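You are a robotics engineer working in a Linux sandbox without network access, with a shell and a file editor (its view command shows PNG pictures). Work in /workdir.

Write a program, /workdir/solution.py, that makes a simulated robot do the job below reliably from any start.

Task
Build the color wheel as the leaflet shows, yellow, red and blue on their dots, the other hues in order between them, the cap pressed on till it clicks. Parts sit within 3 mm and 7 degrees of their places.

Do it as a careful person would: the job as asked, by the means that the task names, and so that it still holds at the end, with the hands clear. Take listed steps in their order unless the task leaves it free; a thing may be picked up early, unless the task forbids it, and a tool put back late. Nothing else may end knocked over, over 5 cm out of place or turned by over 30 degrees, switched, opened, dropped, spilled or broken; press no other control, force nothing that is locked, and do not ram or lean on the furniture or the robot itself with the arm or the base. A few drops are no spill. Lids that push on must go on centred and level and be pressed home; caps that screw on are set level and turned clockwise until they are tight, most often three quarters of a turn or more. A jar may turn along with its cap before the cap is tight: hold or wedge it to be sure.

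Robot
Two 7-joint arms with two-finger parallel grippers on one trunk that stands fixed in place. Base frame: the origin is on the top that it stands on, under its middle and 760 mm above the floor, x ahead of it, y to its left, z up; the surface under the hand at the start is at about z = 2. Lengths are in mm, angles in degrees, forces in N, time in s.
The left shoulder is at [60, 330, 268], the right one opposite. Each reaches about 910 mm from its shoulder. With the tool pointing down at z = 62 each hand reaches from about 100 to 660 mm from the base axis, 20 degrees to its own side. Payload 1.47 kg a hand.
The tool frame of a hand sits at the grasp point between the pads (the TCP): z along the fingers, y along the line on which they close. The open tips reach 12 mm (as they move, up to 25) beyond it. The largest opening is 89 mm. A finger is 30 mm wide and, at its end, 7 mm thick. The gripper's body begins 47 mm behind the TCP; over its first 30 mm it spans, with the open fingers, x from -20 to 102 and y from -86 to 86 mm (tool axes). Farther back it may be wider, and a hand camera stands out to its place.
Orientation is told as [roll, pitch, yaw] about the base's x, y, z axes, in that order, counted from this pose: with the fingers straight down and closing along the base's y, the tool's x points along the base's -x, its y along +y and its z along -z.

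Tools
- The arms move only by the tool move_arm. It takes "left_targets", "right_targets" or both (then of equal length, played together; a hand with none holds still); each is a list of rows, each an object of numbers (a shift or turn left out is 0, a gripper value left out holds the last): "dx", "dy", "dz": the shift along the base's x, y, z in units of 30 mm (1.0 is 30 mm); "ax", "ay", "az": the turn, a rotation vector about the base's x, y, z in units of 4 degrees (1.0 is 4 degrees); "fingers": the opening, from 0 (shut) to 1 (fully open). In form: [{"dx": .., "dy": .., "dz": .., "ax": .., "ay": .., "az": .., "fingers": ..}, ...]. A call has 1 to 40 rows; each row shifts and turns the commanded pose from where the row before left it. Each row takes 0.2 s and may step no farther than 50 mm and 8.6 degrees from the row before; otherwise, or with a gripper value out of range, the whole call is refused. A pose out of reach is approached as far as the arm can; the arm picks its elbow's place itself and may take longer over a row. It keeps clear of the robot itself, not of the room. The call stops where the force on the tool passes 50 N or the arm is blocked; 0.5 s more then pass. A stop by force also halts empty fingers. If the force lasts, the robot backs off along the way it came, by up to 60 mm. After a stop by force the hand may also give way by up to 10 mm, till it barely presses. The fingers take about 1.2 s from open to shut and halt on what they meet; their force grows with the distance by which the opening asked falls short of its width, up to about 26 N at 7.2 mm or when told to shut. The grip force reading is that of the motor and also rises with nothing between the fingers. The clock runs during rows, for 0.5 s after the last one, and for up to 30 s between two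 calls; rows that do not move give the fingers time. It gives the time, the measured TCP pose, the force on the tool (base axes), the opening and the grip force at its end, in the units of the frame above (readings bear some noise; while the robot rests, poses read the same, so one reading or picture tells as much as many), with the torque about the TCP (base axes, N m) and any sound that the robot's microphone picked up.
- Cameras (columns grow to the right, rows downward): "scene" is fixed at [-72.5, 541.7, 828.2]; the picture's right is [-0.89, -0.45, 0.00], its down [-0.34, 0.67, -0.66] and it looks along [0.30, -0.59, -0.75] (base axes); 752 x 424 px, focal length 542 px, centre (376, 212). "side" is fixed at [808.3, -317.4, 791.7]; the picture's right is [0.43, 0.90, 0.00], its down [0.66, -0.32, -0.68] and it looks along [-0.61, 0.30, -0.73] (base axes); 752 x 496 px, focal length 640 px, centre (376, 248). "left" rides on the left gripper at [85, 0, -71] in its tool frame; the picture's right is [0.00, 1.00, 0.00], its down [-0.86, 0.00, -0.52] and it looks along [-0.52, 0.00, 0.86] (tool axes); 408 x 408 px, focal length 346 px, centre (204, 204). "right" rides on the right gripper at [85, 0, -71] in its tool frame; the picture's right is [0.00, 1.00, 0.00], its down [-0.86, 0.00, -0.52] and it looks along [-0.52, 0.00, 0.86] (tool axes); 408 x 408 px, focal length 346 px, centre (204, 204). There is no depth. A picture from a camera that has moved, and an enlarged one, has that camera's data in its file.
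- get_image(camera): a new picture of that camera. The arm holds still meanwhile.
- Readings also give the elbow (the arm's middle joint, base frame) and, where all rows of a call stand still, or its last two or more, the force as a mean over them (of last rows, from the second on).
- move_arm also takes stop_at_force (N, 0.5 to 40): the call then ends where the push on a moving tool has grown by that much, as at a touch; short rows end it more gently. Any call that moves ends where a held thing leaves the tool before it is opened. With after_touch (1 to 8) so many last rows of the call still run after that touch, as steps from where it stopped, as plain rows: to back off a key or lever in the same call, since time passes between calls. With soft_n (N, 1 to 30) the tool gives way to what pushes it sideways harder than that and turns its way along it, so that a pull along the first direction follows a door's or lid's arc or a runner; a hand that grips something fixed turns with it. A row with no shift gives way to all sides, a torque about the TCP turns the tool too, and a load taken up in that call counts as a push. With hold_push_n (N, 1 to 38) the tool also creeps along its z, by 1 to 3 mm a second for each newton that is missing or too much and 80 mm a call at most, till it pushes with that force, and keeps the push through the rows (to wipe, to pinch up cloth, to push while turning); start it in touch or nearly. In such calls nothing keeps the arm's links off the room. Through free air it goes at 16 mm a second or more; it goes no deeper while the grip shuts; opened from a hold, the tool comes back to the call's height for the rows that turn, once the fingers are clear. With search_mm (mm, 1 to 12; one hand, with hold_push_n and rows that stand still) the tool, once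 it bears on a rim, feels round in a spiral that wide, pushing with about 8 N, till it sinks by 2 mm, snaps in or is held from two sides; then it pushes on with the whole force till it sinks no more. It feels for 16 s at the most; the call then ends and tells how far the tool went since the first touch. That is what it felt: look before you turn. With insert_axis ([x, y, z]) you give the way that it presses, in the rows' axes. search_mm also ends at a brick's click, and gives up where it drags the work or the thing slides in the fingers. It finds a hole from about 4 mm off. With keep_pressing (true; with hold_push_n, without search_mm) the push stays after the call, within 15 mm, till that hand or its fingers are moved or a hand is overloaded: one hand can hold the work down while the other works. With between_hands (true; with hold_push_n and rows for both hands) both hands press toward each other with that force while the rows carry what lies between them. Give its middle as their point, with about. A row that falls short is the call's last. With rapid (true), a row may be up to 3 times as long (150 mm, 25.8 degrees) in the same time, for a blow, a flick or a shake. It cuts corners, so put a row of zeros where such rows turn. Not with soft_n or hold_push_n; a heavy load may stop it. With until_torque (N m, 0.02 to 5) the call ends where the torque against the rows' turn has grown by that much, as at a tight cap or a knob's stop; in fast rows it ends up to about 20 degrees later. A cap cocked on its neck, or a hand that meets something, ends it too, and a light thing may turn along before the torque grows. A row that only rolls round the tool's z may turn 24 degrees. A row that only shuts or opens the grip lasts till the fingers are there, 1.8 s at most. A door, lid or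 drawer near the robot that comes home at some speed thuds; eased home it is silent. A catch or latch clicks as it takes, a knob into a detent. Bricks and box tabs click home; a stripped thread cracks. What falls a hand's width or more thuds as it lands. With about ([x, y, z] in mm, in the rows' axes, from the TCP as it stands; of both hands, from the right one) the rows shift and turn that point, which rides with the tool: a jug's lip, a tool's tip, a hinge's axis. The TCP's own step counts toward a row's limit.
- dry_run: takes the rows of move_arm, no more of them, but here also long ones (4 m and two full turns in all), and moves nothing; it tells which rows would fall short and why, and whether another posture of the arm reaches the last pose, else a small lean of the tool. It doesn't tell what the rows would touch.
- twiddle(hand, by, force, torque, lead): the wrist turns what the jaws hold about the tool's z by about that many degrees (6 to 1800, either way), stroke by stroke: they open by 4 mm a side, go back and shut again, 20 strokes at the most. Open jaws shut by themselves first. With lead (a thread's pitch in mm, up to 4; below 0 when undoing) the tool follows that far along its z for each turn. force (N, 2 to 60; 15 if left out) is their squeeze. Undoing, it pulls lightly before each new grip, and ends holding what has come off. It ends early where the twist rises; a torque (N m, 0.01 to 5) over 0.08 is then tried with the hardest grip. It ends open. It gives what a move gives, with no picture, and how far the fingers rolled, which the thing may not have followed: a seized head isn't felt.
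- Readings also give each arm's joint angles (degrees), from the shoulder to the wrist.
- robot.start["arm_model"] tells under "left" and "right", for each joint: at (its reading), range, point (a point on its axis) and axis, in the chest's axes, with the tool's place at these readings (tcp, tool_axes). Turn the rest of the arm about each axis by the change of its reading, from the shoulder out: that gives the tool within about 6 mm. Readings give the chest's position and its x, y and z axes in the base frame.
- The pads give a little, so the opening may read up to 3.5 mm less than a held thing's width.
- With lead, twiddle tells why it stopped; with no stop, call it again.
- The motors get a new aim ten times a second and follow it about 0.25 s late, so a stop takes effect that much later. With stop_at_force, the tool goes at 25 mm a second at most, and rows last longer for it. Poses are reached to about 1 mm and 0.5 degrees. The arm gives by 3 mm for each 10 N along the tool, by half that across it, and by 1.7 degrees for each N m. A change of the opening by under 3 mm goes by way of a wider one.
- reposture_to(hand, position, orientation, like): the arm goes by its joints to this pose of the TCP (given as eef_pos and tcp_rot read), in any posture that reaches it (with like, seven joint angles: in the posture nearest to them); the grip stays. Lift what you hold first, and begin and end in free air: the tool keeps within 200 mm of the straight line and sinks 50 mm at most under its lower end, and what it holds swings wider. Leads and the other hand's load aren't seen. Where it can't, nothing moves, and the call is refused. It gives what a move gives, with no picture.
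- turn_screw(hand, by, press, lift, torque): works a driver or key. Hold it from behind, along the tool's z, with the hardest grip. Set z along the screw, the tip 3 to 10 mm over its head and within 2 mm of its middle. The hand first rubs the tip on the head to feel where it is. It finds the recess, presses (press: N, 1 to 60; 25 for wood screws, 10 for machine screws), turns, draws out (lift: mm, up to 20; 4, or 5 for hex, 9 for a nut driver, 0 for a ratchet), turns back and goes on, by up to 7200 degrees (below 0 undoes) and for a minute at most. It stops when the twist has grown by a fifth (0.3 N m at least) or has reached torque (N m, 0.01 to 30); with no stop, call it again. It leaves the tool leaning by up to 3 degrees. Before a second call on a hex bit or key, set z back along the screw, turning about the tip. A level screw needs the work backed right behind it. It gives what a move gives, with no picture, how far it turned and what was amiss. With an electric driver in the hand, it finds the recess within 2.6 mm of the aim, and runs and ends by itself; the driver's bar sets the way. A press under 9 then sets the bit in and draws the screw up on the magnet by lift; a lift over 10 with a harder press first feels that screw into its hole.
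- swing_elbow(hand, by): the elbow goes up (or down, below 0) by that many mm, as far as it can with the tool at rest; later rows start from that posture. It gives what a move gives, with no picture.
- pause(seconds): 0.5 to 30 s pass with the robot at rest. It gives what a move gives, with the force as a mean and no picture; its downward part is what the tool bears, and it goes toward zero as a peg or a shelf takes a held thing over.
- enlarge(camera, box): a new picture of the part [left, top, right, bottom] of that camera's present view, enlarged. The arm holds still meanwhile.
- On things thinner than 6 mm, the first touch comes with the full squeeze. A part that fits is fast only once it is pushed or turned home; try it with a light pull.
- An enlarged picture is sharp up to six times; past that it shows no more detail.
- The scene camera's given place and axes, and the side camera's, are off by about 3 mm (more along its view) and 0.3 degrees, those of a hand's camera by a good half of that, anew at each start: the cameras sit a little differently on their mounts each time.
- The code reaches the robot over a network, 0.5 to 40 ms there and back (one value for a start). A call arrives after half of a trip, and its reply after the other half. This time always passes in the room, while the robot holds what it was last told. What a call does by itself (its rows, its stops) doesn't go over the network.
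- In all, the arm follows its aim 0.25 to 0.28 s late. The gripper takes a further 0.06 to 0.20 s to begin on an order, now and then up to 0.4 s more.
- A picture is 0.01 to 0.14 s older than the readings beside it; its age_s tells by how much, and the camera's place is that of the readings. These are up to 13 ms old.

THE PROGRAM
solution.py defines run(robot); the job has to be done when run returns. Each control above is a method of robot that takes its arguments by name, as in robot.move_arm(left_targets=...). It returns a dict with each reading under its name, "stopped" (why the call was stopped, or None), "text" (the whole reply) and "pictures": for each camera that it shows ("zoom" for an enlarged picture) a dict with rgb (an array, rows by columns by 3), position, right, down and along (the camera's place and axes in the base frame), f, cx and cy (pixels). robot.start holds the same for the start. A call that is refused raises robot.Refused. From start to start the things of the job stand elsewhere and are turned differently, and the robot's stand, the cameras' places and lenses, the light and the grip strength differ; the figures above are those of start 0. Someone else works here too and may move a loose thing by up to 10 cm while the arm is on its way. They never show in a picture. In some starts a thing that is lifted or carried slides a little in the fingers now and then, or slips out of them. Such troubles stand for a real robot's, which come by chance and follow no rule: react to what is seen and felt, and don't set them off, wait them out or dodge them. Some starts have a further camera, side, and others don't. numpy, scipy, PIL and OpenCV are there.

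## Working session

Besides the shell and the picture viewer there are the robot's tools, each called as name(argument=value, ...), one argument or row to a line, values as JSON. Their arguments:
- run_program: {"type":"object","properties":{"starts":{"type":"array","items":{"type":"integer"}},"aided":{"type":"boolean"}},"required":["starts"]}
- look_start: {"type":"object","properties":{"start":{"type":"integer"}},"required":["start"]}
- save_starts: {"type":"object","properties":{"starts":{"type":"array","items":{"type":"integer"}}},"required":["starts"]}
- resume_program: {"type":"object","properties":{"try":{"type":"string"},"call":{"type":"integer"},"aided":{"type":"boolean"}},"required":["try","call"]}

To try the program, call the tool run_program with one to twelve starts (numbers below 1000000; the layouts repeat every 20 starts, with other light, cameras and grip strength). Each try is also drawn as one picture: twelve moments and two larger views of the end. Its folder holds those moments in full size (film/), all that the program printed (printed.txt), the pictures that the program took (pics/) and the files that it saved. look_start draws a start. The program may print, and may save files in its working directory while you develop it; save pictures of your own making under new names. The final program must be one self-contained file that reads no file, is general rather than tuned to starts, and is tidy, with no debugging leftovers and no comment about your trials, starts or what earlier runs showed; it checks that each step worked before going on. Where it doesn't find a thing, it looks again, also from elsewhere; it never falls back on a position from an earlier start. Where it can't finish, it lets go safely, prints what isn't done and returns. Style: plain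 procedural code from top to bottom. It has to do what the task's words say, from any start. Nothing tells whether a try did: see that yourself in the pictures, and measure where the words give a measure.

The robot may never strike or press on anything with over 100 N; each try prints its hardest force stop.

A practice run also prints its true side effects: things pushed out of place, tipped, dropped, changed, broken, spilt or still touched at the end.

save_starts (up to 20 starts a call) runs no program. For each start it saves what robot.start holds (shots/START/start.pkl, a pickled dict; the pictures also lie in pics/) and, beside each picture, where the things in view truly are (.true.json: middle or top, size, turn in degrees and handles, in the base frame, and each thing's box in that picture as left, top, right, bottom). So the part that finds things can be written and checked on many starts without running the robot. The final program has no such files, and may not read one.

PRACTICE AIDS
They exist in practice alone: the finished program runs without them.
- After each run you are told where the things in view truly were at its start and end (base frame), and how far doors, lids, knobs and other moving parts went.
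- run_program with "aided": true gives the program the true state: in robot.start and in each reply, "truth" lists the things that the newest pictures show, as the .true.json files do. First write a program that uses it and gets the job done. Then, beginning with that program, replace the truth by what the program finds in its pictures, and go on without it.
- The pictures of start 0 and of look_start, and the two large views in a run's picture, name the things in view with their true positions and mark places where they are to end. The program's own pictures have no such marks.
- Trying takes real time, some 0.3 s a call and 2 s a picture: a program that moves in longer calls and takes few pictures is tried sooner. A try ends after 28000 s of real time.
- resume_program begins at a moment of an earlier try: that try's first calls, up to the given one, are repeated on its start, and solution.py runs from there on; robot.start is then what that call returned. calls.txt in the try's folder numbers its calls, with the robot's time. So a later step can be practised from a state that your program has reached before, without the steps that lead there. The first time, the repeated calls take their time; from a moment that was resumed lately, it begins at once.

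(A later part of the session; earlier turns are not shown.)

View /workdir/v/a.png

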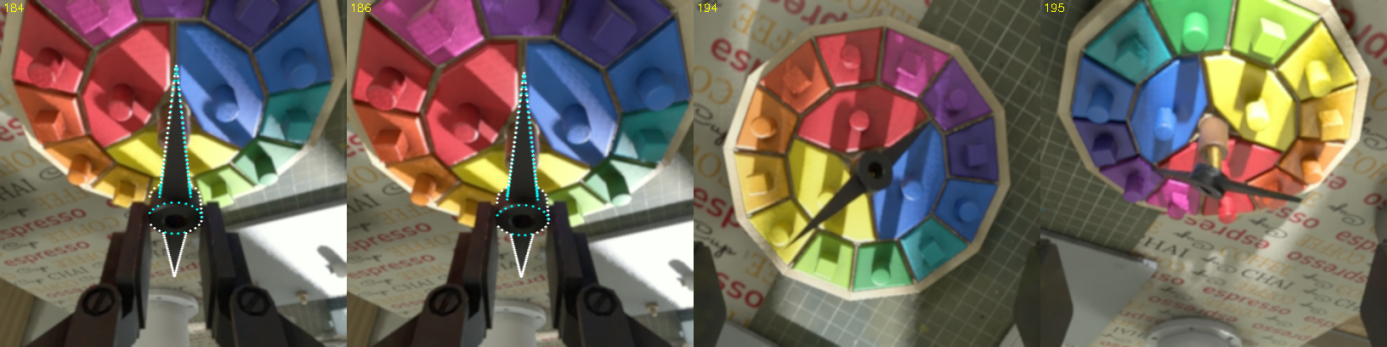

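```bash
cd /workdir && ls src && wc -l src/* && grep -n "^def " src/*.py | awk -F: '{print $1": "$3}' | sed 's/src\///' | cut -c1-90
```

```text
p0_head.py
p1_shapes.py
p2_vision.py
p3_find.py
p4_arm.py
p5_table.py
p6_plan.py
p7_job.py
   58 src/p0_head.py
  116 src/p1_shapes.py
  214 src/p2_vision.py
  324 src/p3_find.py
  319 src/p4_arm.py
  208 src/p5_table.py
  202 src/p6_plan.py
  349 src/p7_job.py
 1790 total
p0_head.py: def frame(axes=np.eye(3), origin=(0, 0, 0))
p0_head.py: def shift(x=0, y=0, z=0)
p0_head.py: def turn(x=0, y=0, z=0)
p0_head.py: def inverse(pose)
p0_head.py: def place(pose, points)
p0_head.py: def twist(pose)
p0_head.py: def untwist(six)
p0_head.py: def tilt(pose)
p0_head.py: def unit(vectors)
p1_shapes.py: def circle(radius, sides=24, phase=0.0)
p1_shapes.py: def mirrored(half)
p1_shapes.py: def solid(outline, *levels)
p1_shapes.py: def box(xs, ys, zs)
p1_shapes.py: def faces(corners)
p1_shapes.py: def edge_samples(start, end, normal_a, normal_b, spacing)
p1_shapes.py: def shape(solids, marks=(), spacing=2.0)
p1_shapes.py: def plate(half)
p1_shapes.py: def new_part(name, kind, paint, home)
p1_shapes.py: def kit()
p2_vision.py: def camera_given(picture)
p2_vision.py: def make_view(picture, hand, tool, width)
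p2_vision.py: def fingertip(width)
p2_vision.py: def moved_faces(pose, planes)
p2_vision.py: def camera(view)
p2_vision.py: def project(view, points)
p2_vision.py: def rays(view, pixels)
p2_vision.py: def in_picture(view, pixels, margin=0)
p2_vision.py: def pick(image, pixels)
p2_vision.py: def crosses(starts, steps, solids)
p2_vision.py: def likeness(paint, rgb)
p2_vision.py: def visible_edges(view, form, pose, others=())
p2_vision.py: def color_steps(image, lines, lag)
p2_vision.py: def match_edges(view, form, pose, paint, reach, others=())
p2_vision.py: def edge_weights(match, reach)
p2_vision.py: def slopes(match, axes)
p2_vision.py: def fit(views, form, pose, paint, play, reaches=(4, 3, 2, 1.5, 1, .7, .7), o
p2_vision.py: def support(views, part, pose, others=())
p2_vision.py: def calibrate(views, pose)
p2_vision.py: def balance(views, pose)
p3_find.py: def on_level(view, pixels, z)
p3_find.py: def sees(view, point, radius)
p3_find.py: def level_grid(z)
p3_find.py: def top_view(views, grid, images=None)
p3_find.py: def shade_steps(colors, axis, length)
p3_find.py: def find_leaflet(views)
p3_find.py: def find_trays(views, foot)
p3_find.py: def find_base(views)
p3_find.py: def disc(across)
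p3_find.py: def pixel_size(view)
p3_find.py: def presence(view, paint)
p3_find.py: def blobs(view, part)
p3_find.py: def attitudes()
p3_find.py: def guesses_from(group, form)
p3_find.py: def is_round(part)
p3_find.py: def middle(part, pose=None)
p3_find.py: def lowest(part, pose)
p3_find.py: def settle(views, part, guess, reaches=(3, 2, 1.5, 1, .7, .7), others=())
p3_find.py: def footing(part, pose)
p3_find.py: def misplacement(part, pose)
p3_find.py: def at_home(part, pose)
p3_find.py: def rated(part, pose, share)
p3_find.py: def by_outline(views, part, wanted)
p3_find.py: def by_spot(views, part, wanted)
p3_find.py: def edge_runs(views, grid)
p3_find.py: def by_edges(views, part, wanted)
p3_find.py: def showing(views, point)
p3_find.py: def best_first(scored)
p3_find.py: def distinct(part, scored)
p3_find.py: def sightings(views, part, near=np.zeros(3), within=np.inf, others=(), enough=
p4_arm.py: def call(control, **arguments)
p4_arm.py: def reading(hand, name)
p4_arm.py: def tool(hand)
p4_arm.py: def shoulder(hand)
p4_arm.py: def forward(hand, angles)
p4_arm.py: def column_gap(hand, poses)
p4_arm.py: def postures(hand, poses)
p4_arm.py: def rows_along(start, poses, stride=45, swing=8.3, fingers=None)
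p4_arm.py: def drive(hand, poses, stride=45, fingers=None, rest=2, **options)
p4_arm.py: def set_fingers(hand, width)
p4_arm.py: def take_view(hand, target=None, radius=None)
p4_arm.py: def map_cells()
p4_arm.py: def cell_of(points)
p4_arm.py: def stamp(heights, corners)
p4_arm.py: def bare_room()
p4_arm.py: def obstacles(without=None, brush=3)
p4_arm.py: def shell(xs, ys, zs, spacing)
p4_arm.py: def finger_points(width)
p4_arm.py: def clearance(maps, poses, width, load=None)
p4_arm.py: def forearm_clearance(maps, hand, angles)
p4_arm.py: def swing(hand, first, last)
p4_arm.py: def route(hand, goal, maps, width, load)
p4_arm.py: def follow(hand, goal)
p4_arm.py: def upright(hand, spot, roll)
p4_arm.py: def travel(hand, goal, fingers=None)
p4_arm.py: def park(hand)
p4_arm.py: def make_room(hand)
p4_arm.py: def look(hand, point, distance, unlike=(), radius=None, slants=(0, 15, 31, 45))
p5_table.py: def slope_beyond(foot)
p5_table.py: def views_of(hand, point, distance, radius=None, slants=((0, 10), (20, 31)))
p5_table.py: def survey(distance=390, xs=(255,), ys=(460, 265, 70))
p5_table.py: def searches()
p5_table.py: def map_room(views)
p5_table.py: def hiding(without=None)
p5_table.py: def set_base(pose)
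p5_table.py: def study_base(hands, *guesses)
p5_table.py: def follow_base(hand=None)
p5_table.py: def nearest_first(point)
p5_table.py: def taken(part, pose)
p5_table.py: def close_up(part)
p5_table.py: def close_views(point, radius=None)
p5_table.py: def on_edge(part, flat)
p5_table.py: def inspect(part, guess, again=True)
p5_table.py: def stands_home(views, part)
p5_table.py: def confirm(part)
p5_table.py: def likely_poses(views, part, least)
p5_table.py: def locate(part)
p5_table.py: def note_parts(views)
p5_table.py: def resurvey()
p5_table.py: def begin(robot)
p6_plan.py: def profiles(handle)
p6_plan.py: def at_both_ends(grips, costs)
p6_plan.py: def backed(poses, distance)
p6_plan.py: def ease(hand, poses, width, maps, margin=1.2)
p6_plan.py: def grip_costs(hand, handle, pose, width, maps, wanted=slice(None))
p6_plan.py: def alike(part, pose)
p6_plan.py: def picks(part, start, handle)
p6_plan.py: def best_move(part, ways, target)
p6_plan.py: def homes(part)
p6_plan.py: def touching(part, attitude, spot, level)
p6_plan.py: def overturned(pose)
p6_plan.py: def righted(part, pose)
p6_plan.py: def rests(part, attitudes)
p6_plan.py: def way_out(part)
p6_plan.py: def best_touch(part, offsets)
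p6_plan.py: def way_home(part, ways)
p6_plan.py: def all_picks(part, pose)
p6_plan.py: def next_cost(part, rest)
p6_plan.py: def plan(part)
p7_job.py: def feel(hand, goal, force=4)
p7_job.py: def empty(hand)
p7_job.py: def holds(hand, part)
p7_job.py: def carried(hand)
p7_job.py: def let_go(hand, part)
p7_job.py: def take_hold(hand, part, grip)
p7_job.py: def lift(hand, part)
p7_job.py: def measure_held(hand, part)
p7_job.py: def base_in_place(hand, part)
p7_job.py: def hover(hand, part, targets)
p7_job.py: def line_up(hand, part, wanted)
p7_job.py: def raised(pose, height)
p7_job.py: def lower(hand, target, force=4)
p7_job.py: def peck(hand, target, seated, force, times, spread)
p7_job.py: def onto_pin(hand, target, may_search)
p7_job.py: def clicked()
p7_job.py: def press(hand, forces)
p7_job.py: def put_aside(hand, part, rest=None)
p7_job.py: def put_home(hand, part)
p7_job.py: def touch_top(part, offsets)
p7_job.py: def press_cap(part)
p7_job.py: def draw_out(part)
p7_job.py: def swivel(hand, part)
p7_job.py: def move(part, only_turn)
p7_job.py: def install(part)
p7_job.py: def review()
p7_job.py: def stand_clear()
p7_job.py: def assemble(parts)
p7_job.py: def build(robot)
p7_job.py: def run(robot)
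```

```bash
cd /workdir && cat src/p0_head.py src/p7_job.py
```

```text
"""Builds the color wheel: center pieces, twelve tiles, collar, pointer and cap.

Every part is located by fitting its shape to hand-camera pictures, measured again in the fingers over its
place, lowered by touch and checked once it is let go. Lengths are in mm, angles in degrees, forces in N.
"""
import collections
import functools
import itertools

import cv2
import numpy as np
from scipy.ndimage import maximum_filter
from scipy.spatial import ConvexHull
from scipy.spatial.transform import Rotation


# ---------------------------------------------------------------- frames

def frame(axes=np.eye(3), origin=(0, 0, 0)):
    pose = np.eye(4)
    pose[:3, :3], pose[:3, 3] = axes, origin
    return pose


def shift(x=0, y=0, z=0):
    return frame(origin=(x, y, z))


def turn(x=0, y=0, z=0):
    return frame(Rotation.from_rotvec([x, y, z], degrees=True).as_matrix())


def inverse(pose):
    return np.linalg.inv(pose)


def place(pose, points):
    """Points given in a frame (or in a stack of frames), as seen from outside it."""
    return np.asarray(points, float) @ np.swapaxes(pose[..., :3, :3], -1, -2) + pose[..., None, :3, 3]


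def twist(pose):
    """The shift and the rotation vector of a pose."""
    return np.r_[pose[:3, 3], Rotation.from_matrix(pose[:3, :3]).as_rotvec(degrees=True)]


def untwist(six):
    return shift(*six[:3]) @ turn(*six[3:])


def tilt(pose):
    return np.degrees(np.arccos(np.clip(pose[..., 2, 2], -1, 1)))


def unit(vectors):
    return vectors / (np.linalg.norm(vectors, axis=-1, keepdims=True) + 1e-12)


# ---------------------------------------------------------------- moving a part

# Ways in which a part may have slid between the pads: along them, down, and turned about the grip or the upright.
SLIDES = sorted([(along, 0, down, 0, pitch, 0) for along in (0, -6, 6) for down in (0, -5) for pitch in (0, -18, 18)]
                + [(0, 0, 0, 0, 0, side * yaw) for yaw in range(6, 31, 6) for side in (1, -1)], key=np.count_nonzero)
# A load that no single part comes near.
HEAVY = 1.7


def feel(hand, goal, force=4):
    """Moves to a pose, slowly at the end, till something is touched. Gives the mm that were left."""
    way = goal[:3, 3] - tool(hand)[:3, 3]
    near = shift(*-unit(way) * 14) @ goal
    if np.linalg.norm(way) < 18 or not drive(hand, [near], 4, rest=0, stop_at_force=force):
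        drive(hand, [goal], 1.5, stop_at_force=force)
    return (goal[:3, 3] - tool(hand)[:3, 3]) @ unit(way)


def empty(hand):
    return reading(hand, 'width') < 2


def holds(hand, part):
    """Whether the fingers are about as far apart as the handle that they took is wide."""
    handle = HANDLES[part['handle']]
    return abs(reading(hand, 'width') - handle.width) < (handle.opening - handle.width + 1) / 2


def carried(hand):
    """The pose of the part in a hand."""
    return tool(hand) @ HELD[hand]['held']


def let_go(hand, part):
    """Opens the fingers just enough and draws back."""
    if not empty(hand):
        set_fingers(hand, max(HANDLES[part['handle']].width, reading(hand, 'width')) + 6)
    if HELD[hand]:
        part['pose'], HELD[hand] = carried(hand), None
    drive(hand, [backed(tool(hand), 20)], 5, rest=0)
    drive(hand, [shift(z=45) @ tool(hand)], 20)


def take_hold(hand, part, grip):
    """Checks that a part is still there and grips it. Gives whether it is held."""
    make_room(hand)
    if not travel(hand, backed(part['pose'] @ grip, APPROACH), HANDLES[part['handle']].opening):
        WORLD['failed'].append((hand, part['pose'] @ grip))
        return False
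    view, others = take_view(hand, middle(part), close_up(part) - 15), hiding(part)
    pose, _ = settle(part['views'] + [view], part, part['pose'], (2, 1.5, 1, .7), others)
    if support([view], part, pose, others) < .5 * support(part['views'], part, pose, others):
        WORLD['failed'].append((hand, part['pose'] @ grip))
        return False
    part['pose'] = shift(z=footing(part, pose)[0]) @ pose
    goal = part['pose'] @ grip
    drive(hand, [backed(goal, 40)], 20, rest=1)
    short = feel(hand, goal)
    if short > 1.5:
        drive(hand, [backed(tool(hand), 1)])
    if short < 6:
        set_fingers(hand, 0)
    if short >= 6 or not holds(hand, part):
        WORLD['failed'].append((hand, goal))
        let_go(hand, part)
        return False
    part.update(held=inverse(tool(hand)) @ part['pose'], origin=part['pose'], pose=None)
    HELD[hand], WORLD['picked'] = part, tool(hand)[:3, 3]
    return True


def lift(hand, part):
    """Takes a gripped part up, unless it is caught or something heavy comes with it. Gives whether it did."""
    gripped = tool(hand)
    drive(hand, [backed(gripped, 14)], 4, rest=3)
    if reading(hand, 'contact_force')[2] < -HEAVY:
        drive(hand, [gripped], 2, stop_at_force=12)
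        WORLD['failed'].append((hand, gripped))
        return False
    drive(hand, [shift(z=max(85 - lowest(part, carried(hand)), 0)) @ tool(hand)], 20, rest=1)
    return True


def measure_held(hand, part):
    """Looks how a part sits in the fingers, where it may have slid. Gives whether it was seen there."""
    def fitted(guess, play, reaches):
        pose = fit([view], part['shape'], guess, None if part['on_pin'] else part['paint'], play, reaches, axes=pads)[0]
        return pose, support([view], dict(part, paint=None), pose)

    view = take_view(hand, middle(part, carried(hand)), close_up(part) - 20)
    if not holds(hand, part):
        return False
    closing, up = tool(hand)[:3, 1], backed(tool(hand), 1)[:3, 3] - tool(hand)[:3, 3]
    pads = frame(np.array([np.cross(closing, up), closing, up]).T, place(tool(hand), [(0, 0, 20)])[0])
    pose, best = fitted(carried(hand), (.3, 1.5, .5, 1, .4, 3), (2, 1.5, 1, .7, .7))
    for slide in SLIDES:
        if best <= .85 and not (slide[5] and is_round(part)):
            guess = pads @ untwist(slide) @ inverse(pads) @ carried(hand)
            slid, share = fitted(guess, (2, 1.5, 3, 2, 6, 8), (4, 3, 2, 1.5, 1, .7, .7))
            share -= .05 + .03 * np.count_nonzero(slide)
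            if share > best:
                pose, best = slid, share
    if best > .56:
        part['held'] = inverse(tool(hand)) @ pose
    return best > .56


def base_in_place(hand, part):
    """Whether a hand over the base sees it about where it was. If so, the place that it sees there is taken over."""
    others = hiding() + [moved_faces(carried(hand), planes) for planes in part['shape']['faces']]
    pose, share = fit([take_view(hand)], BASE, WORLD['base'], None, (2, 2, .5, .2, .2, 1.5), (3, 2, 1.5, 1, 1), others)
    off = twist(inverse(WORLD['base']) @ pose)
    in_place = share > .5 and np.linalg.norm(off[:2]) < 1.4 and abs(off[5]) < .9
    if in_place:
        set_base(WORLD['base'] @ untwist(off * (.9, .9, 0, 0, 0, .9)))
    return in_place


def hover(hand, part, targets):
    """Carries a part over the easiest of the targets, turned in any way that leaves it alike. Gives that one, or None."""
    handle, maps = HANDLES[part['handle']], obstacles(brush=1)
    spins = TURNS[::handle.alike // 15]
    poses = np.concatenate([target @ spins for target, _ in targets])
    tools = poses @ inverse(part['held'])
    costs = ease(hand, tools, handle.width + 6, maps, -1) + np.repeat([extra for _, extra in targets], len(spins))
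    costs += np.abs(postures(hand, tools)[0][:, 6] - reading(hand, 'joint angles')[6]) / 200
    for index in costs.argsort()[:min(5, np.isfinite(costs).sum())]:
        if travel(hand, shift(z=PIN_TOP + 20 - lowest(part, poses[index])) @ tools[index]):
            return poses[index]
        WORLD['failed'].append((hand, tools[index]))
    return None


def line_up(hand, part, wanted):
    """Brings a held part to a pose by sight, coming from above. Gives whether it is still seen in the fingers."""
    for tries in range(4):
        goal = wanted @ inverse(part['held'])
        if tries == 0:
            drive(hand, [shift(z=max(tool(hand)[2, 3] - goal[2, 3], 0)) @ goal], rest=0)
        drive(hand, [goal], 5, stop_at_force=4)
        if not measure_held(hand, part):
            return False
        off = twist(inverse(wanted) @ carried(hand))
        if np.linalg.norm(off[:2]) < .7 + .15 * tries and abs(off[2]) < 3 and np.linalg.norm(off[3:]) < 2:
            break
    return True


def raised(pose, height):
    """A pose moved along the base's pin, which need not stand quite upright."""
    return shift(*height * WORLD['base'][:3, 2]) @ pose


def lower(hand, target, force=4):
    """Lowers a held part by touch. Gives the mm that it stays above the target."""
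    feel(hand, raised(tool(hand), target[2, 3] - 1.5 - carried(hand)[2, 3]), force)
    return carried(hand)[2, 3] - target[2, 3]


def peck(hand, target, seated, force, times, spread):
    """Lowers a held part; where it meets an edge, lifts it a little and aims ever farther round. Gives whether it got so near."""
    high = lower(hand, target, force)
    for count in range(times):
        if high > seated and holds(hand, HELD[hand]):
            aim = shift(*circle(spread * np.sqrt(count), 1, 137.5 * count)[0]) @ raised(target, high + 3.5)
            drive(hand, [raised(tool(hand), 2.5), aim @ inverse(HELD[hand]['held'])], 2, rest=1)
            high = lower(hand, target, force)
    return high <= seated


def onto_pin(hand, target, may_search):
    """Lowers a held part over the pin, as a last resort feeling round for its tip. Gives whether it is on."""
    part, seated = HELD[hand], max(WORLD['base'][2, 3] + PIN_TOP - 8 - target[2, 3], 3)
    if not peck(hand, target, seated, 9, 5, 1.2) and may_search and holds(hand, part):
        call('move_arm', **{hand + '_targets': [{'dx': 0.}] * 5}, hold_push_n=8, search_mm=4, insert_axis=[0, 0, -1])
    if part['kind'] == 'pointer' and 3 < carried(hand)[2, 3] - target[2, 3] <= seated:
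        peck(hand, target, 3, 9, 1, 0)
    return carried(hand)[2, 3] - target[2, 3] <= seated


def clicked():
    """Whether the cap was heard to snap on, and not to pop off since."""
    return max(ROBOT['sounds'].rfind(sound) for sound in ('snap', 'click')) > ROBOT['sounds'].rfind('pop')


def press(hand, forces):
    """Pushes down, a little harder each time, till the cap clicks."""
    for force in forces:
        if not clicked():
            drive(hand, [shift(z=-2 - .5 * force) @ tool(hand)], 1, stop_at_force=force)


def put_aside(hand, part, rest=None):
    """Sets a held part down at the pose given, else on a free spot or where it was picked up, else where it is."""
    if not empty(hand):
        poses = [rest] if rest is not None else np.concatenate(rests(part, [np.eye(4), part['origin']]))
        target = hover(hand, part, [(pose, 0) for pose in poses] + [(part['origin'], 30)])
        if target is not None and measure_held(hand, part):
            line_up(hand, part, shift(z=10) @ target)
        if not empty(hand):
            lower(hand, shift(z=-lowest(part, carried(hand))) @ carried(hand))
    let_go(hand, part)


def put_home(hand, part):
    """Takes a held part to its place in the wheel and lowers it there. Gives whether it went in."""
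    trust_base = False
    for tries in range(5):
        target, held = hover(hand, part, homes(part)), part['held']
        if target is None or not measure_held(hand, part):
            return False
        slide, on_base = twist(inverse(held) @ part['held']), inverse(WORLD['base']) @ target
        if not trust_base and not base_in_place(hand, part):
            follow_base(OTHER[hand])
            make_room(hand)
            trust_base = tries > 0
        elif tries > 1 or np.linalg.norm(slide) < 5:
            target, trust_base = WORLD['base'] @ on_base, False
            entry = WORLD['base'][2, 3] + (PIN_TOP if part['on_pin'] else RIM) + 4
            if not line_up(hand, part, raised(target, entry - target[2, 3])):
                return False
            if onto_pin(hand, target, tries > 0) if part['on_pin'] else peck(hand, target, 2, 4, 8, .4):
                if part['kind'] == 'cap':
                    press(hand, (9, 13))
                return True
            drive(hand, [raised(tool(hand), entry + 15 - carried(hand)[2, 3])], 5)
    return False


def touch_top(part, offsets):
    """Sets shut fingertips on top of a part. Gives the hand that did, or None."""
    hand, goal = best_touch(part, offsets)
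    if hand is None:
        return None
    make_room(hand)
    set_fingers(hand, 0)
    if not travel(hand, shift(z=25) @ goal @ shift(z=-35)):
        WORLD['failed'].append((hand, goal))
        return None
    if not drive(hand, [shift(z=10) @ goal], 10, stop_at_force=4):
        feel(hand, shift(z=-4) @ goal, 3)
    return hand


def press_cap(part):
    hand = touch_top(part, [(0, 0)])
    if hand:
        press(hand, (10, 16, 22, 28))
        let_go(hand, part)


def draw_out(part):
    """Drags a part that cannot be gripped some way toward free ground."""
    way = way_out(part)
    hand = touch_top(part, [(0, 0), *circle(4, 8), 12 * unit(way)])
    if hand:
        start = tool(hand)[:2, 3]
        drive(hand, [shift(*way) @ tool(hand)], 3, rest=0, hold_push_n=3)
        part['pose'] = shift(*tool(hand)[:2, 3] - start) @ part['pose']
        let_go(hand, part)


def swivel(hand, part):
    """Turns the held pointer on the pin till it points as on the leaflet."""
    home = WORLD['base'] @ part['home']
    yaw = (twist(inverse(carried(hand)) @ home)[5] + 90) % 180 - 90
    steps = [home @ turn(z=angle) @ inverse(home) @ tool(hand) for angle in np.linspace(0, yaw, int(abs(yaw) / 4) + 2)[1:]]
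    drive(hand, steps, stop_at_force=8)


def move(part, only_turn):
    """Makes one try to bring a located part home, or to where it can be gripped better. Gives whether it was let go at home."""
    way = plan(part)
    if way is None:
        part['hemmed in'] += 1
        draw_out(part)
        return False
    hand, part['pose'], part['handle'], grip, rest = way
    if part['kind'] == 'cap':
        ROBOT['sounds'] = ''
    if not take_hold(hand, part, grip):
        return False
    if only_turn:
        swivel(hand, part)
    elif not lift(hand, part):
        let_go(hand, part)
        return False
    elif rest is not None or not put_home(hand, part):
        put_aside(hand, part, rest)
        return False
    let_go(hand, part)
    return True


def install(part):
    """Brings a part home, trying anew till it is seen to be there."""
    placed, part['done'], is_cap = part['done'], False, part['kind'] == 'cap'
    for attempt in range(15):
        if not (placed and confirm(part)):
            if attempt in (5, 10):
                resurvey()
            locate(part)
        distance = misplacement(part, part['pose'])[0]
        if is_cap and distance < 4 and not clicked():
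            press_cap(part)
        elif at_home(part, part['pose']):
            part['done'] = True
            return
        elif not (is_cap and clicked() and distance < 10):
            placed = move(part, part['kind'] == 'pointer' and distance < 6)
    raise Stuck(f"the {part['name']} could not be put in its place")


def review():
    """Looks over the wheel. Gives the parts that were put in but are not seen to be in their places."""
    views = follow_base()
    return [part for part in WORLD['parts'] if part['done'] and part['kind'] != 'collar' and not stands_home(views, part)]


def stand_clear():
    """Sets down what is still held and takes both hands away."""
    for hand in sorted(SIDES, key=lambda hand: HELD[hand] is None):
        if HELD[hand]:
            put_aside(hand, HELD[hand])
        park(hand)


def assemble(parts):
    """Puts parts in, then looks over the wheel and puts right what has shifted."""
    for may_review in (True, True, False):
        for part in parts:
            install(part)
        parts = review() if may_review and parts else []


def build(robot):
    begin(robot)
    assemble(WORLD['parts'][:-3])
    assemble(WORLD['parts'][-3:])


def run(robot):
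    for step in (lambda: build(robot), stand_clear):
        try:
            step()
        except (Stuck, robot.Refused) as reason:
            print(f'Stopped: {reason}.')
    missing = [part['name'] for part in WORLD['parts'] if not part['done']]
    print(f"Not done: {', '.join(missing)}." if missing else 'The color wheel is built.')
```

```bash
cd /workdir && sed -n '/^def close_up/,/^def note_parts/p' src/p5_table.py; sed -n '/^def footing/,/^def by_outline/p' src/p3_find.py; sed -n '/^def way_out/,/^def way_home/p' src/p6_plan.py
```

```text
def close_up(part):
    """How many mm round a part its close views show."""
    return 95 if part['kind'] == 'pointer' else 65


def close_views(point, radius=None):
    """Two views of a point from near by, with whichever hand gets there."""
    views = []
    for slants, hand in itertools.product(((0, 10), (45, 55)), nearest_first(point)):
        if len(views) < 2:
            views += views_of(hand, point, 215, radius, (slants, (31, 45)))
    return views


def on_edge(part, flat):
    """Poses in which the pointer stands on its edge and has a tip in common with this flat one."""
    swung = [flat @ shift(tip) @ turn(z=yaw) @ shift(-tip) for tip in (-61, 61) for yaw in (-6, -3, 3, 6)]
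    return [touching(part, pose @ turn(x=90), middle(part, pose)[:2], lowest(part, flat)) for pose in [flat] + swung]


def inspect(part, guess, again=True):
    """Looks closely for a part at and near a pose. Gives how well it fits, its pose and the views."""
    def judged(pose):
        return rated(part, *settle(views, part, pose, others=others))

    def best():
        return max([one for one in found if not taken(part, one[1])], key=lambda one: one[0], default=(0, guess))

    point, others, home = middle(part, guess), hiding(part), WORLD['base'] @ part['home']
    views = close_views(point, close_up(part))
    on_base = [home @ turn(z=yaw) for yaw in (range(0, 180, 6) if part['kind'] == 'pointer' else [0])]
    found = [judged(pose) for pose in [guess] + on_base if np.linalg.norm(middle(part, pose) - point) < 45]
    if best()[0] < .8:
        found += sightings(views, part, point, 80, others, .8)
        grounded = shift(z=-footing(part, best()[1])[1]) @ best()[1]
        found += [judged(pose) for pose in [grounded] + (on_edge(part, grounded) if part['kind'] == 'pointer' else [])]
    share, pose = best()
    if again and share > .25 and np.linalg.norm((middle(part, pose) - point)[:2]) > 20:
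        return inspect(part, pose, False)
    return share, pose, views


def stands_home(views, part):
    """Whether the views show a part's knob, or its top, right in its place. Goes by bare edges, as glare spoils colors."""
    form, others = part['shape'], hiding(part)
    pose = fit(views, form, WORLD['base'] @ part['home'], None, (.5, .5, .3, .3, .3, 1.5), (1.5, 1, .7), others)[0]
    upper = form['edges'][:, 0, 2] > .45 * form['corners'][:, 2].max()
    stands = fit(views, dict(form, edges=form['edges'][upper], sharp=form['sharp'][upper]), pose, None, [.01] * 6, (1,), others)[1] > .5
    if stands:
        part.update(pose=pose, views=views)
    return stands


def confirm(part):
    """Looks whether a part is at home, if need be after finding the base anew."""
    def seen():
        return stands_home(close_views(middle(part, WORLD['base'] @ part['home']), close_up(part)), part)

    return seen() or bool(follow_base()) and seen()


def likely_poses(views, part, least):
    return [pose for share, pose in sightings(views, part) if share > least and not taken(part, pose)][:3]


def locate(part):
    """Finds a part: where it was last seen, else wherever a search shows it."""
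    best = (0, None, []) if part['pose'] is None else inspect(part, part['pose'])
    for views in searches() if best[0] < .65 else ():
        for guess in likely_poses(views, part, .2 if views is WORLD['views'] else .35):
            if best[0] < .65:
                best = max(best, inspect(part, guess), key=lambda one: one[0])
        if best[0] > (.52 if views is WORLD['views'] else .46):
            break
    if best[0] < .38:
        raise Stuck(f"the {part['name']} was not found")
    _, part['pose'], part['views'] = best


def note_parts(views):
def footing(part, pose):
    """The mm by which a part would sink into the table, a tray or the base, and by which it would float above them."""
    corners = place(pose, part['shape']['corners'])[:, None] + box((-3, 3), (-3, 3), (0,))
    ground = WORLD['room'][cell_of(corners)]
    ground[ground > TRAY_TOP + 2] = TABLE
    ground[np.linalg.norm(corners[..., :2] - WORLD['base'][:2, 3], axis=-1) < 88] = TABLE + FLOOR
    depth = ground - corners[..., 2]
    return max(depth.min(1).max(), 0), max(-depth.max(), 0)


def misplacement(part, pose):
    """The mm and the degrees by which a pose is off the part's home."""
    home, period = WORLD['base'] @ part['home'], HANDLES[part['kind']].alike
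    off = min((inverse(home) @ one for one in alike(part, pose)), key=tilt)
    yaw = (np.degrees(np.arctan2(off[1, 0], off[0, 0])) + period / 2) % period - period / 2
    return np.linalg.norm(off[:3, 3]), max(tilt(off), abs(yaw) * (period > 15))


def at_home(part, pose):
    distance, angle = misplacement(part, pose)
    return distance < 2.4 and angle < 5


def rated(part, pose, share):
    """A pose with the share of edges that bear it out; less if the part would hardly lie so, or a grip failed there."""
    if at_home(part, pose):
        return share + .08, pose
    sunk, afloat = footing(part, pose)
    doubt = .06 * (tilt(pose) > 8) + .04 * (tilt(pose) > 55) + .04 * max(sunk - 1.5, 0) + np.clip(.01 * (afloat - 2), 0, .12)
    tried = sum(np.linalg.norm((failed[:3, 3] - middle(part, pose))[:2]) < 20 for _, failed in WORLD['failed'])
    return (share - doubt - .1 * min(tried, 2)) * (afloat < 70), shift(z=sunk) @ pose


def by_outline(views, part, wanted):
def way_out(part):
    """A short level shift that takes a part away from what stands round it, the arms' columns and the leaflet."""
    free = obstacles(part)[0] < lowest(part, part['pose']) + 2
    room = cv2.distanceTransform(free.astype(np.uint8), cv2.DIST_L2, 5) * CELL
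    ways = circle(28)
    paths = middle(part)[:2] + np.linspace(.25, 1, 4)[:, None, None] * ways
    reach = np.min([np.linalg.norm(paths - shoulder(hand)[:2], axis=2) for hand in SIDES], 0)
    return ways[(np.minimum(room[cell_of(paths)], 50) + .6 * np.minimum(reach, 220) - .5 * np.maximum(paths[..., 0], 300)).sum(0).argmax()]


def best_touch(part, offsets):
    """The hand and the tool pose that best set shut fingertips on a part, off its middle by one of the offsets; else None."""
    turned = np.concatenate([TURNS @ turn(y=lean) @ turn(z=roll) @ DOWN for lean in (0, 15, 30, 42, 52) for roll in range(0, 360, 90)])
    points = place(turned, box((-15.5, 15.5), (-7, 7), (fingertip(0),)))
    low = points[..., 2:] < points[..., 2:].min(1, keepdims=True) + .1
    turned[:, :3, 3] = middle(part) - (points * low).sum(1) / low.sum(1)
    poses = np.concatenate([shift(*offset) @ turned for offset in offsets])
    heights = np.zeros(MAP_SIZE)
    for corners in part['shape']['solids']:
        stamp(heights, place(part['pose'], corners))
    poses[:, 2, 3] -= clearance([heights] * 2, poses, 0)
    costs = {hand: ease(hand, poses, 0, obstacles(part), 2) + np.repeat(np.linalg.norm(offsets, axis=1), len(turned)) for hand in SIDES}
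    hand = min(SIDES, key=lambda hand: costs[hand].min())
    return (hand, poses[costs[hand].argmin()]) if np.isfinite(costs[hand].min()) else (None, None)


def way_home(part, ways):
```

```bash
cd /workdir && sed -n '/^def plate/,$p' src/p1_shapes.py; grep -n "PIN_TOP *[=,]" src/p1_shapes.py | head; ls runs 2>/dev/null | tail -3; ls -d */ | head -30; cat dbg.py | head -60
```

```text
def plate(half):
    return solid(mirrored(half), (0, 1), (1, 0), (8.2, 0), (8.9, .7))


# A part's frame: z up from its bottom, through its knob or hole; x outward once it is in the wheel.
FLOOR, RIM, PIN_TOP, INNER, OUTER = 18.0, 23.1, 66.0, 30.1, 67.2
RIM_OUTLINE = circle(89.8 / np.cos(np.radians(15)), 12, 15)
BASE_BODY = solid(RIM_OUTLINE, (0, 0), (RIM, 0))
ROUND_KNOB = solid(circle(6.1), (8, 0), (24.3, 0), (25, .7))
SQUARE_KNOB = solid(mirrored([(5.75, 5.75), (-5.75, 5.75)]), (8, 0), (21.6, 0), (22.3, .7))
TILE = plate([(14.95, 20.1), (-14.95, 12.1)])
BLADE = mirrored([(61, .1), (8, 6.15)])
SHAPES = {
    'center': shape([plate([(18.5, 13.0), (5.4, 35.7), (-4.4, 41.2), (-18.95, 16.05)]), ROUND_KNOB]),
    'round tile': shape([TILE, ROUND_KNOB]),
    'square tile': shape([TILE, SQUARE_KNOB]),
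    'collar': shape([solid(circle(8.45), (.4, 0), (23.6, 0))], [(circle(4.4), 23.7, 1), (circle(4.4), .3, -1)]),
    'pointer': shape([solid(circle(10.8), (.2, 0), (10.8, 0))] + [solid(s * BLADE, (4.3, 0), (6.7, 0)) for s in (1, -1)]),
    'cap': shape([solid(circle(8), (0, 0), (12.1, 0), (15.1, 1.4))], [(circle(6.6), 15.1, 1), (circle(4.2), -.01, -1)]),
}
BASE = shape([solid(circle(3.85), (RIM, 0), (PIN_TOP - 2, 0), (PIN_TOP, 2))],
             [(RIM_OUTLINE, RIM, 1), (circle(9.5), RIM - .2, 1)]
             + [(circle(9.4, 16) + r * way, FLOOR + .2, 1) for way in circle(1, 3) for r in (INNER, OUTER)], 3.5)
TRAY = shape([box((-89.7, 89.7), (-112.7, 112.7), (-8, 0))], spacing=5)

# Hue, its spread, least and most saturation; for a gray, +1 if it is lighter than what is round it and -1 if darker.
Paint = collections.namedtuple('Paint', 'hue spread least most shade', defaults=(2, 0))
BROWN, BLACK, WHITE = Paint(25, 8, .27, .75), Paint(0, 999, -1, .3, -1), Paint(0, 999, -1, .3, 1)
# Clockwise round the wheel from the yellow dot.
PAINTS = {'yellow': Paint(54.5, 9, .5), 'amber': Paint(39, 7.5, .58), 'orange': Paint(23, 6, .58),
          'vermilion': Paint(11.5, 5, .55), 'red': Paint(0, 7, .48), 'magenta': Paint(331, 15, .4),
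          'violet': Paint(274, 16, .3), 'indigo': Paint(245, 13, .3), 'blue': Paint(220, 12, .42),
          'teal': Paint(181, 18, .36), 'green': Paint(128, 22, .36), 'lime': Paint(84, 16, .48)}
# The base's red, green and blue, as shares of their mean.
WOOD = np.array([1.17, 1.06, .77])


def new_part(name, kind, paint, home):
    return {'name': name, 'kind': kind, 'shape': SHAPES[kind], 'paint': paint, 'home': home, 'pose': None,
            'views': [], 'done': False, 'hemmed in': 0, 'on_pin': not home[:2, 3].any()}


def kit():
    """The parts in the leaflet's order, each with its place in the base's frame."""
    def pocket(hue, radius):
        return turn(z=-30 * list(PAINTS).index(hue)) @ shift(radius, 0, FLOOR)

    primaries, secondaries = ['blue', 'red', 'yellow'], ['green', 'violet', 'orange']
    tertiaries = ['lime', 'teal', 'indigo', 'magenta', 'vermilion', 'amber']
    return ([new_part(hue + ' center piece', 'center', PAINTS[hue], pocket(hue, INNER)) for hue in primaries]
            + [new_part(hue + ' tile', 'round tile', PAINTS[hue], pocket(hue, OUTER)) for hue in primaries + secondaries]
            + [new_part(hue + ' tile', 'square tile', PAINTS[hue], pocket(hue, OUTER)) for hue in tertiaries]
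            + [new_part('collar', 'collar', BROWN, shift(z=RIM)),
               new_part('pointer', 'pointer', BLACK, shift(z=RIM + 24)),
               new_part('cap', 'cap', WHITE, shift(z=RIM + 35))])


65:FLOOR, RIM, PIN_TOP, INNER, OUTER = 18.0, 23.1, 66.0, 30.1, 67.2
80:BASE = shape([solid(circle(3.85), (RIM, 0), (PIN_TOP - 2, 0), (PIN_TOP, 2))],
037_start179
038_start17
039_start17
pics/
runs/
shots/
src/
src_bak10/
src_bak11/
src_bak12/
src_bak5/
src_bak6/
src_bak7/
src_bak8/
src_bak9/
start0/
v/

# ======== development only
import pickle as _pk, time as _time, functools as _ft
np.set_printoptions(suppress=True,linewidth=250,precision=1)
_N={'v':0,'c':0}; _LOG=open('log.txt','w')
def _log(*a):
    print('[%d %.0f]'%(_N['c'],ROBOT['now']['t'] if 'now' in ROBOT else 0),*a,file=_LOG,flush=True)
_call=call
def call(control,**k):
    try: r=_call(control,**k)
    except Exception as e: _log('   ! refused',control,str(e)[:80],np.round(k.get('position',0)),np.round(k.get('like',0))); raise
    if control!='dry_run': _N['c']+=1
    if r.get('truth'): _N['truth']=r['truth']
    odd=[l[:150] for l in r['text'].split('\n') if not l.startswith('stopped') and any(w in l for w in ('reach','sound','heard','short','click','thud','search','sank','sunk'))]
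    st=r.get('stopped') or ''
    if (st and 'as much as was asked' not in st) or odd or _N.get('all'): _log('   !',control,st[:110],odd,_N.get('all') and [(h,reading(h,'eef_pos'),reading(h,'contact_force')) for h in SIDES if HELD[h]],_N.get('all') and [x for x in r if x[:4] not in ('left','righ')])
    return r
_mv=make_view
def make_view(picture,hand,tl,width):
    v=_mv(picture,hand,tl,width); _N['v']+=1; v['id']=_N['v']
    p=dict(picture,hand=hand,tool=tl,width=width,truth=_N.get('truth'),mount=dict(MOUNT),gain=dict(GAIN),call=_N['c'],held=HELD[hand] and HELD[hand]['held'],base=WORLD.get('base'),poses={q['name']:q['pose'] for q in WORLD['parts']})
    _pk.dump(p,open('v%03d.pkl'%_N['v'],'wb')); return v
def _wrap(name,fmt):
    if name not in globals(): return
    f=globals()[name]
    @_ft.wraps(f)
    def g(*a,**k):
        t=_time.process_time(); r=f(*a,**k); s=fmt(r,*a,**k)
        if s is not None: _log(name,s,'(%.1fs)'%(_time.process_time()-t) if _time.process_time()-t>1 else '')
        return r
    globals()[name]=g
def _p(T): return None if T is None else '%s y%.1f t%.1f'%(T[:3,3].round(1),np.degrees(np.arctan2(T[1,0],T[0,0])),tilt(T))
_wrap('travel',lambda r,h,goal,*a,**k: None if r and abs(reading(h,'joint angles')[2])<25 else '%s %s to %s at %s q %s want %s'%(h,r,_p(goal),_p(tool(h)),reading(h,'joint angles').round(),postures(h,goal[None])[0][0].round()))
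_wrap('look',lambda r,h,P,d,*a,**k: '%s %s %s -> %s'%(h,np.round(P),d,r and r['id']))
_wrap('calibrate',lambda r,v,p:'%s share %.2f L %s R %s'%(_p(r),fit(v,BASE,r,None,[.1]*6,(1,))[1],MOUNT['left'][:3,3].round(1),MOUNT['right'][:3,3].round(1)))

_wrap('map_room',lambda r,v:'trays %s'%[_p(t) for t in WORLD['trays']])
def _tr(part):
    t=[t for t in _N.get('truth') or [] if t['name']==part['name']]
    return 'true %s y%s t%s'%(t[0]['centre'],(t[0]['yaw']+270)%360-180,t[0].get('tilt')) if t else ''
_wrap('inspect',lambda r,p,*g:'%s %.2f %s mid %s v%s %s'%(p['name'],r[0],_p(r[1]),r[1] is not None and middle(p,r[1]).round(1),[v['id'] for v in r[2]],_tr(p)))
_wrap('plan',lambda r,p:'NONE' if r is None else '%s %s %s lean %.0f pitch %.0f c%s rest %s'%(p['name'],r[0],'PLATE'*(r[2]!=p['kind']),tilt(r[1]@r[3]@DOWN),tilt(r[3]@DOWN),place(inverse(r[3]),[(0,0,16)])[0].round(),_p(r[4])))
_wrap('support',lambda r,v,p,pose,*a:'%.2f v%s %s'%(r,[x['id'] for x in v],_p(pose)) if len(v)==1 and p['paint'] else None)
_wrap('feel',lambda r,h,g,*a:None if HELD[h] or r<1 else 'short %.1f F%s'%(r,reading(h,'contact_force')))
_wrap('take_hold',lambda r,h,p,g:'%s w%.1f'%(r,reading(h,'width')))
_mh=measure_held; _fit=fit
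def fit(*a,**k):
    r=_fit(*a,**k); _N['fit']=r; _N['sh']=_N.get('sh',[])[-30:]+[r[1]]; _N['fits']=_N.get('fits',0)+1; return r
def measure_held(hand,part):
    b=part['held'].copy(); n=_N.get('fits',0); r=_mh(hand,part); T=shift(z=20)
    _log('held v%d'%_N['v'],r,'w%.1f'%reading(hand,'width'),'s%s n%d'%(np.round(100*np.array(_N['sh'][n-_N['fits']:][1:4:2])).astype(int),_N['fits']-n),'moved',twist(inverse(T)@part['held']@inverse(b)@T).round(1),'off',twist(inverse(WORLD['base']@part['home'])@carried(hand)).round(1)); return r
_bip=base_in_place
def base_in_place(h,p):
    b=WORLD['base']; r=_bip(h,p); _log('base_in_place','%s %.2f %s'%(r,_N['fit'][1],twist(inverse(b)@_N['fit'][0]).round(1))); return r
_wrap('follow_base',lambda r,*h:'%s %.2f'%(_p(WORLD['base']),_N['fit'][1]))
_wrap('locate',lambda r,p:'%s %.1f mm %.1f deg %s'%(p['name'],*misplacement(p,p['pose']),twist(inverse(WORLD['base']@p['home'])@p['pose']).round(1)[:5] if misplacement(p,p['pose'])[0]<20 else ''))
_wrap('hover',lambda r,h,p,t:None if r is not None else 'NONE gap %s'%[clearance(obstacles(),(x@inverse(p['held']))[None],HANDLES[p['kind']].width+6).round(1) for x,_ in t[:3]])
_wrap('lower',lambda r,h,t,*a:'high %.1f off %s F%s'%(r,twist(inverse(t)@carried(h))[[0,1,5]],reading(h,'contact_force')))
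_wrap('onto_pin',lambda r,h,t,m:'%s high %.1f'%(r,carried(h)[2,3]-t[2,3]))
_wrap('peck',lambda r,*a:None if r else 'False')
```

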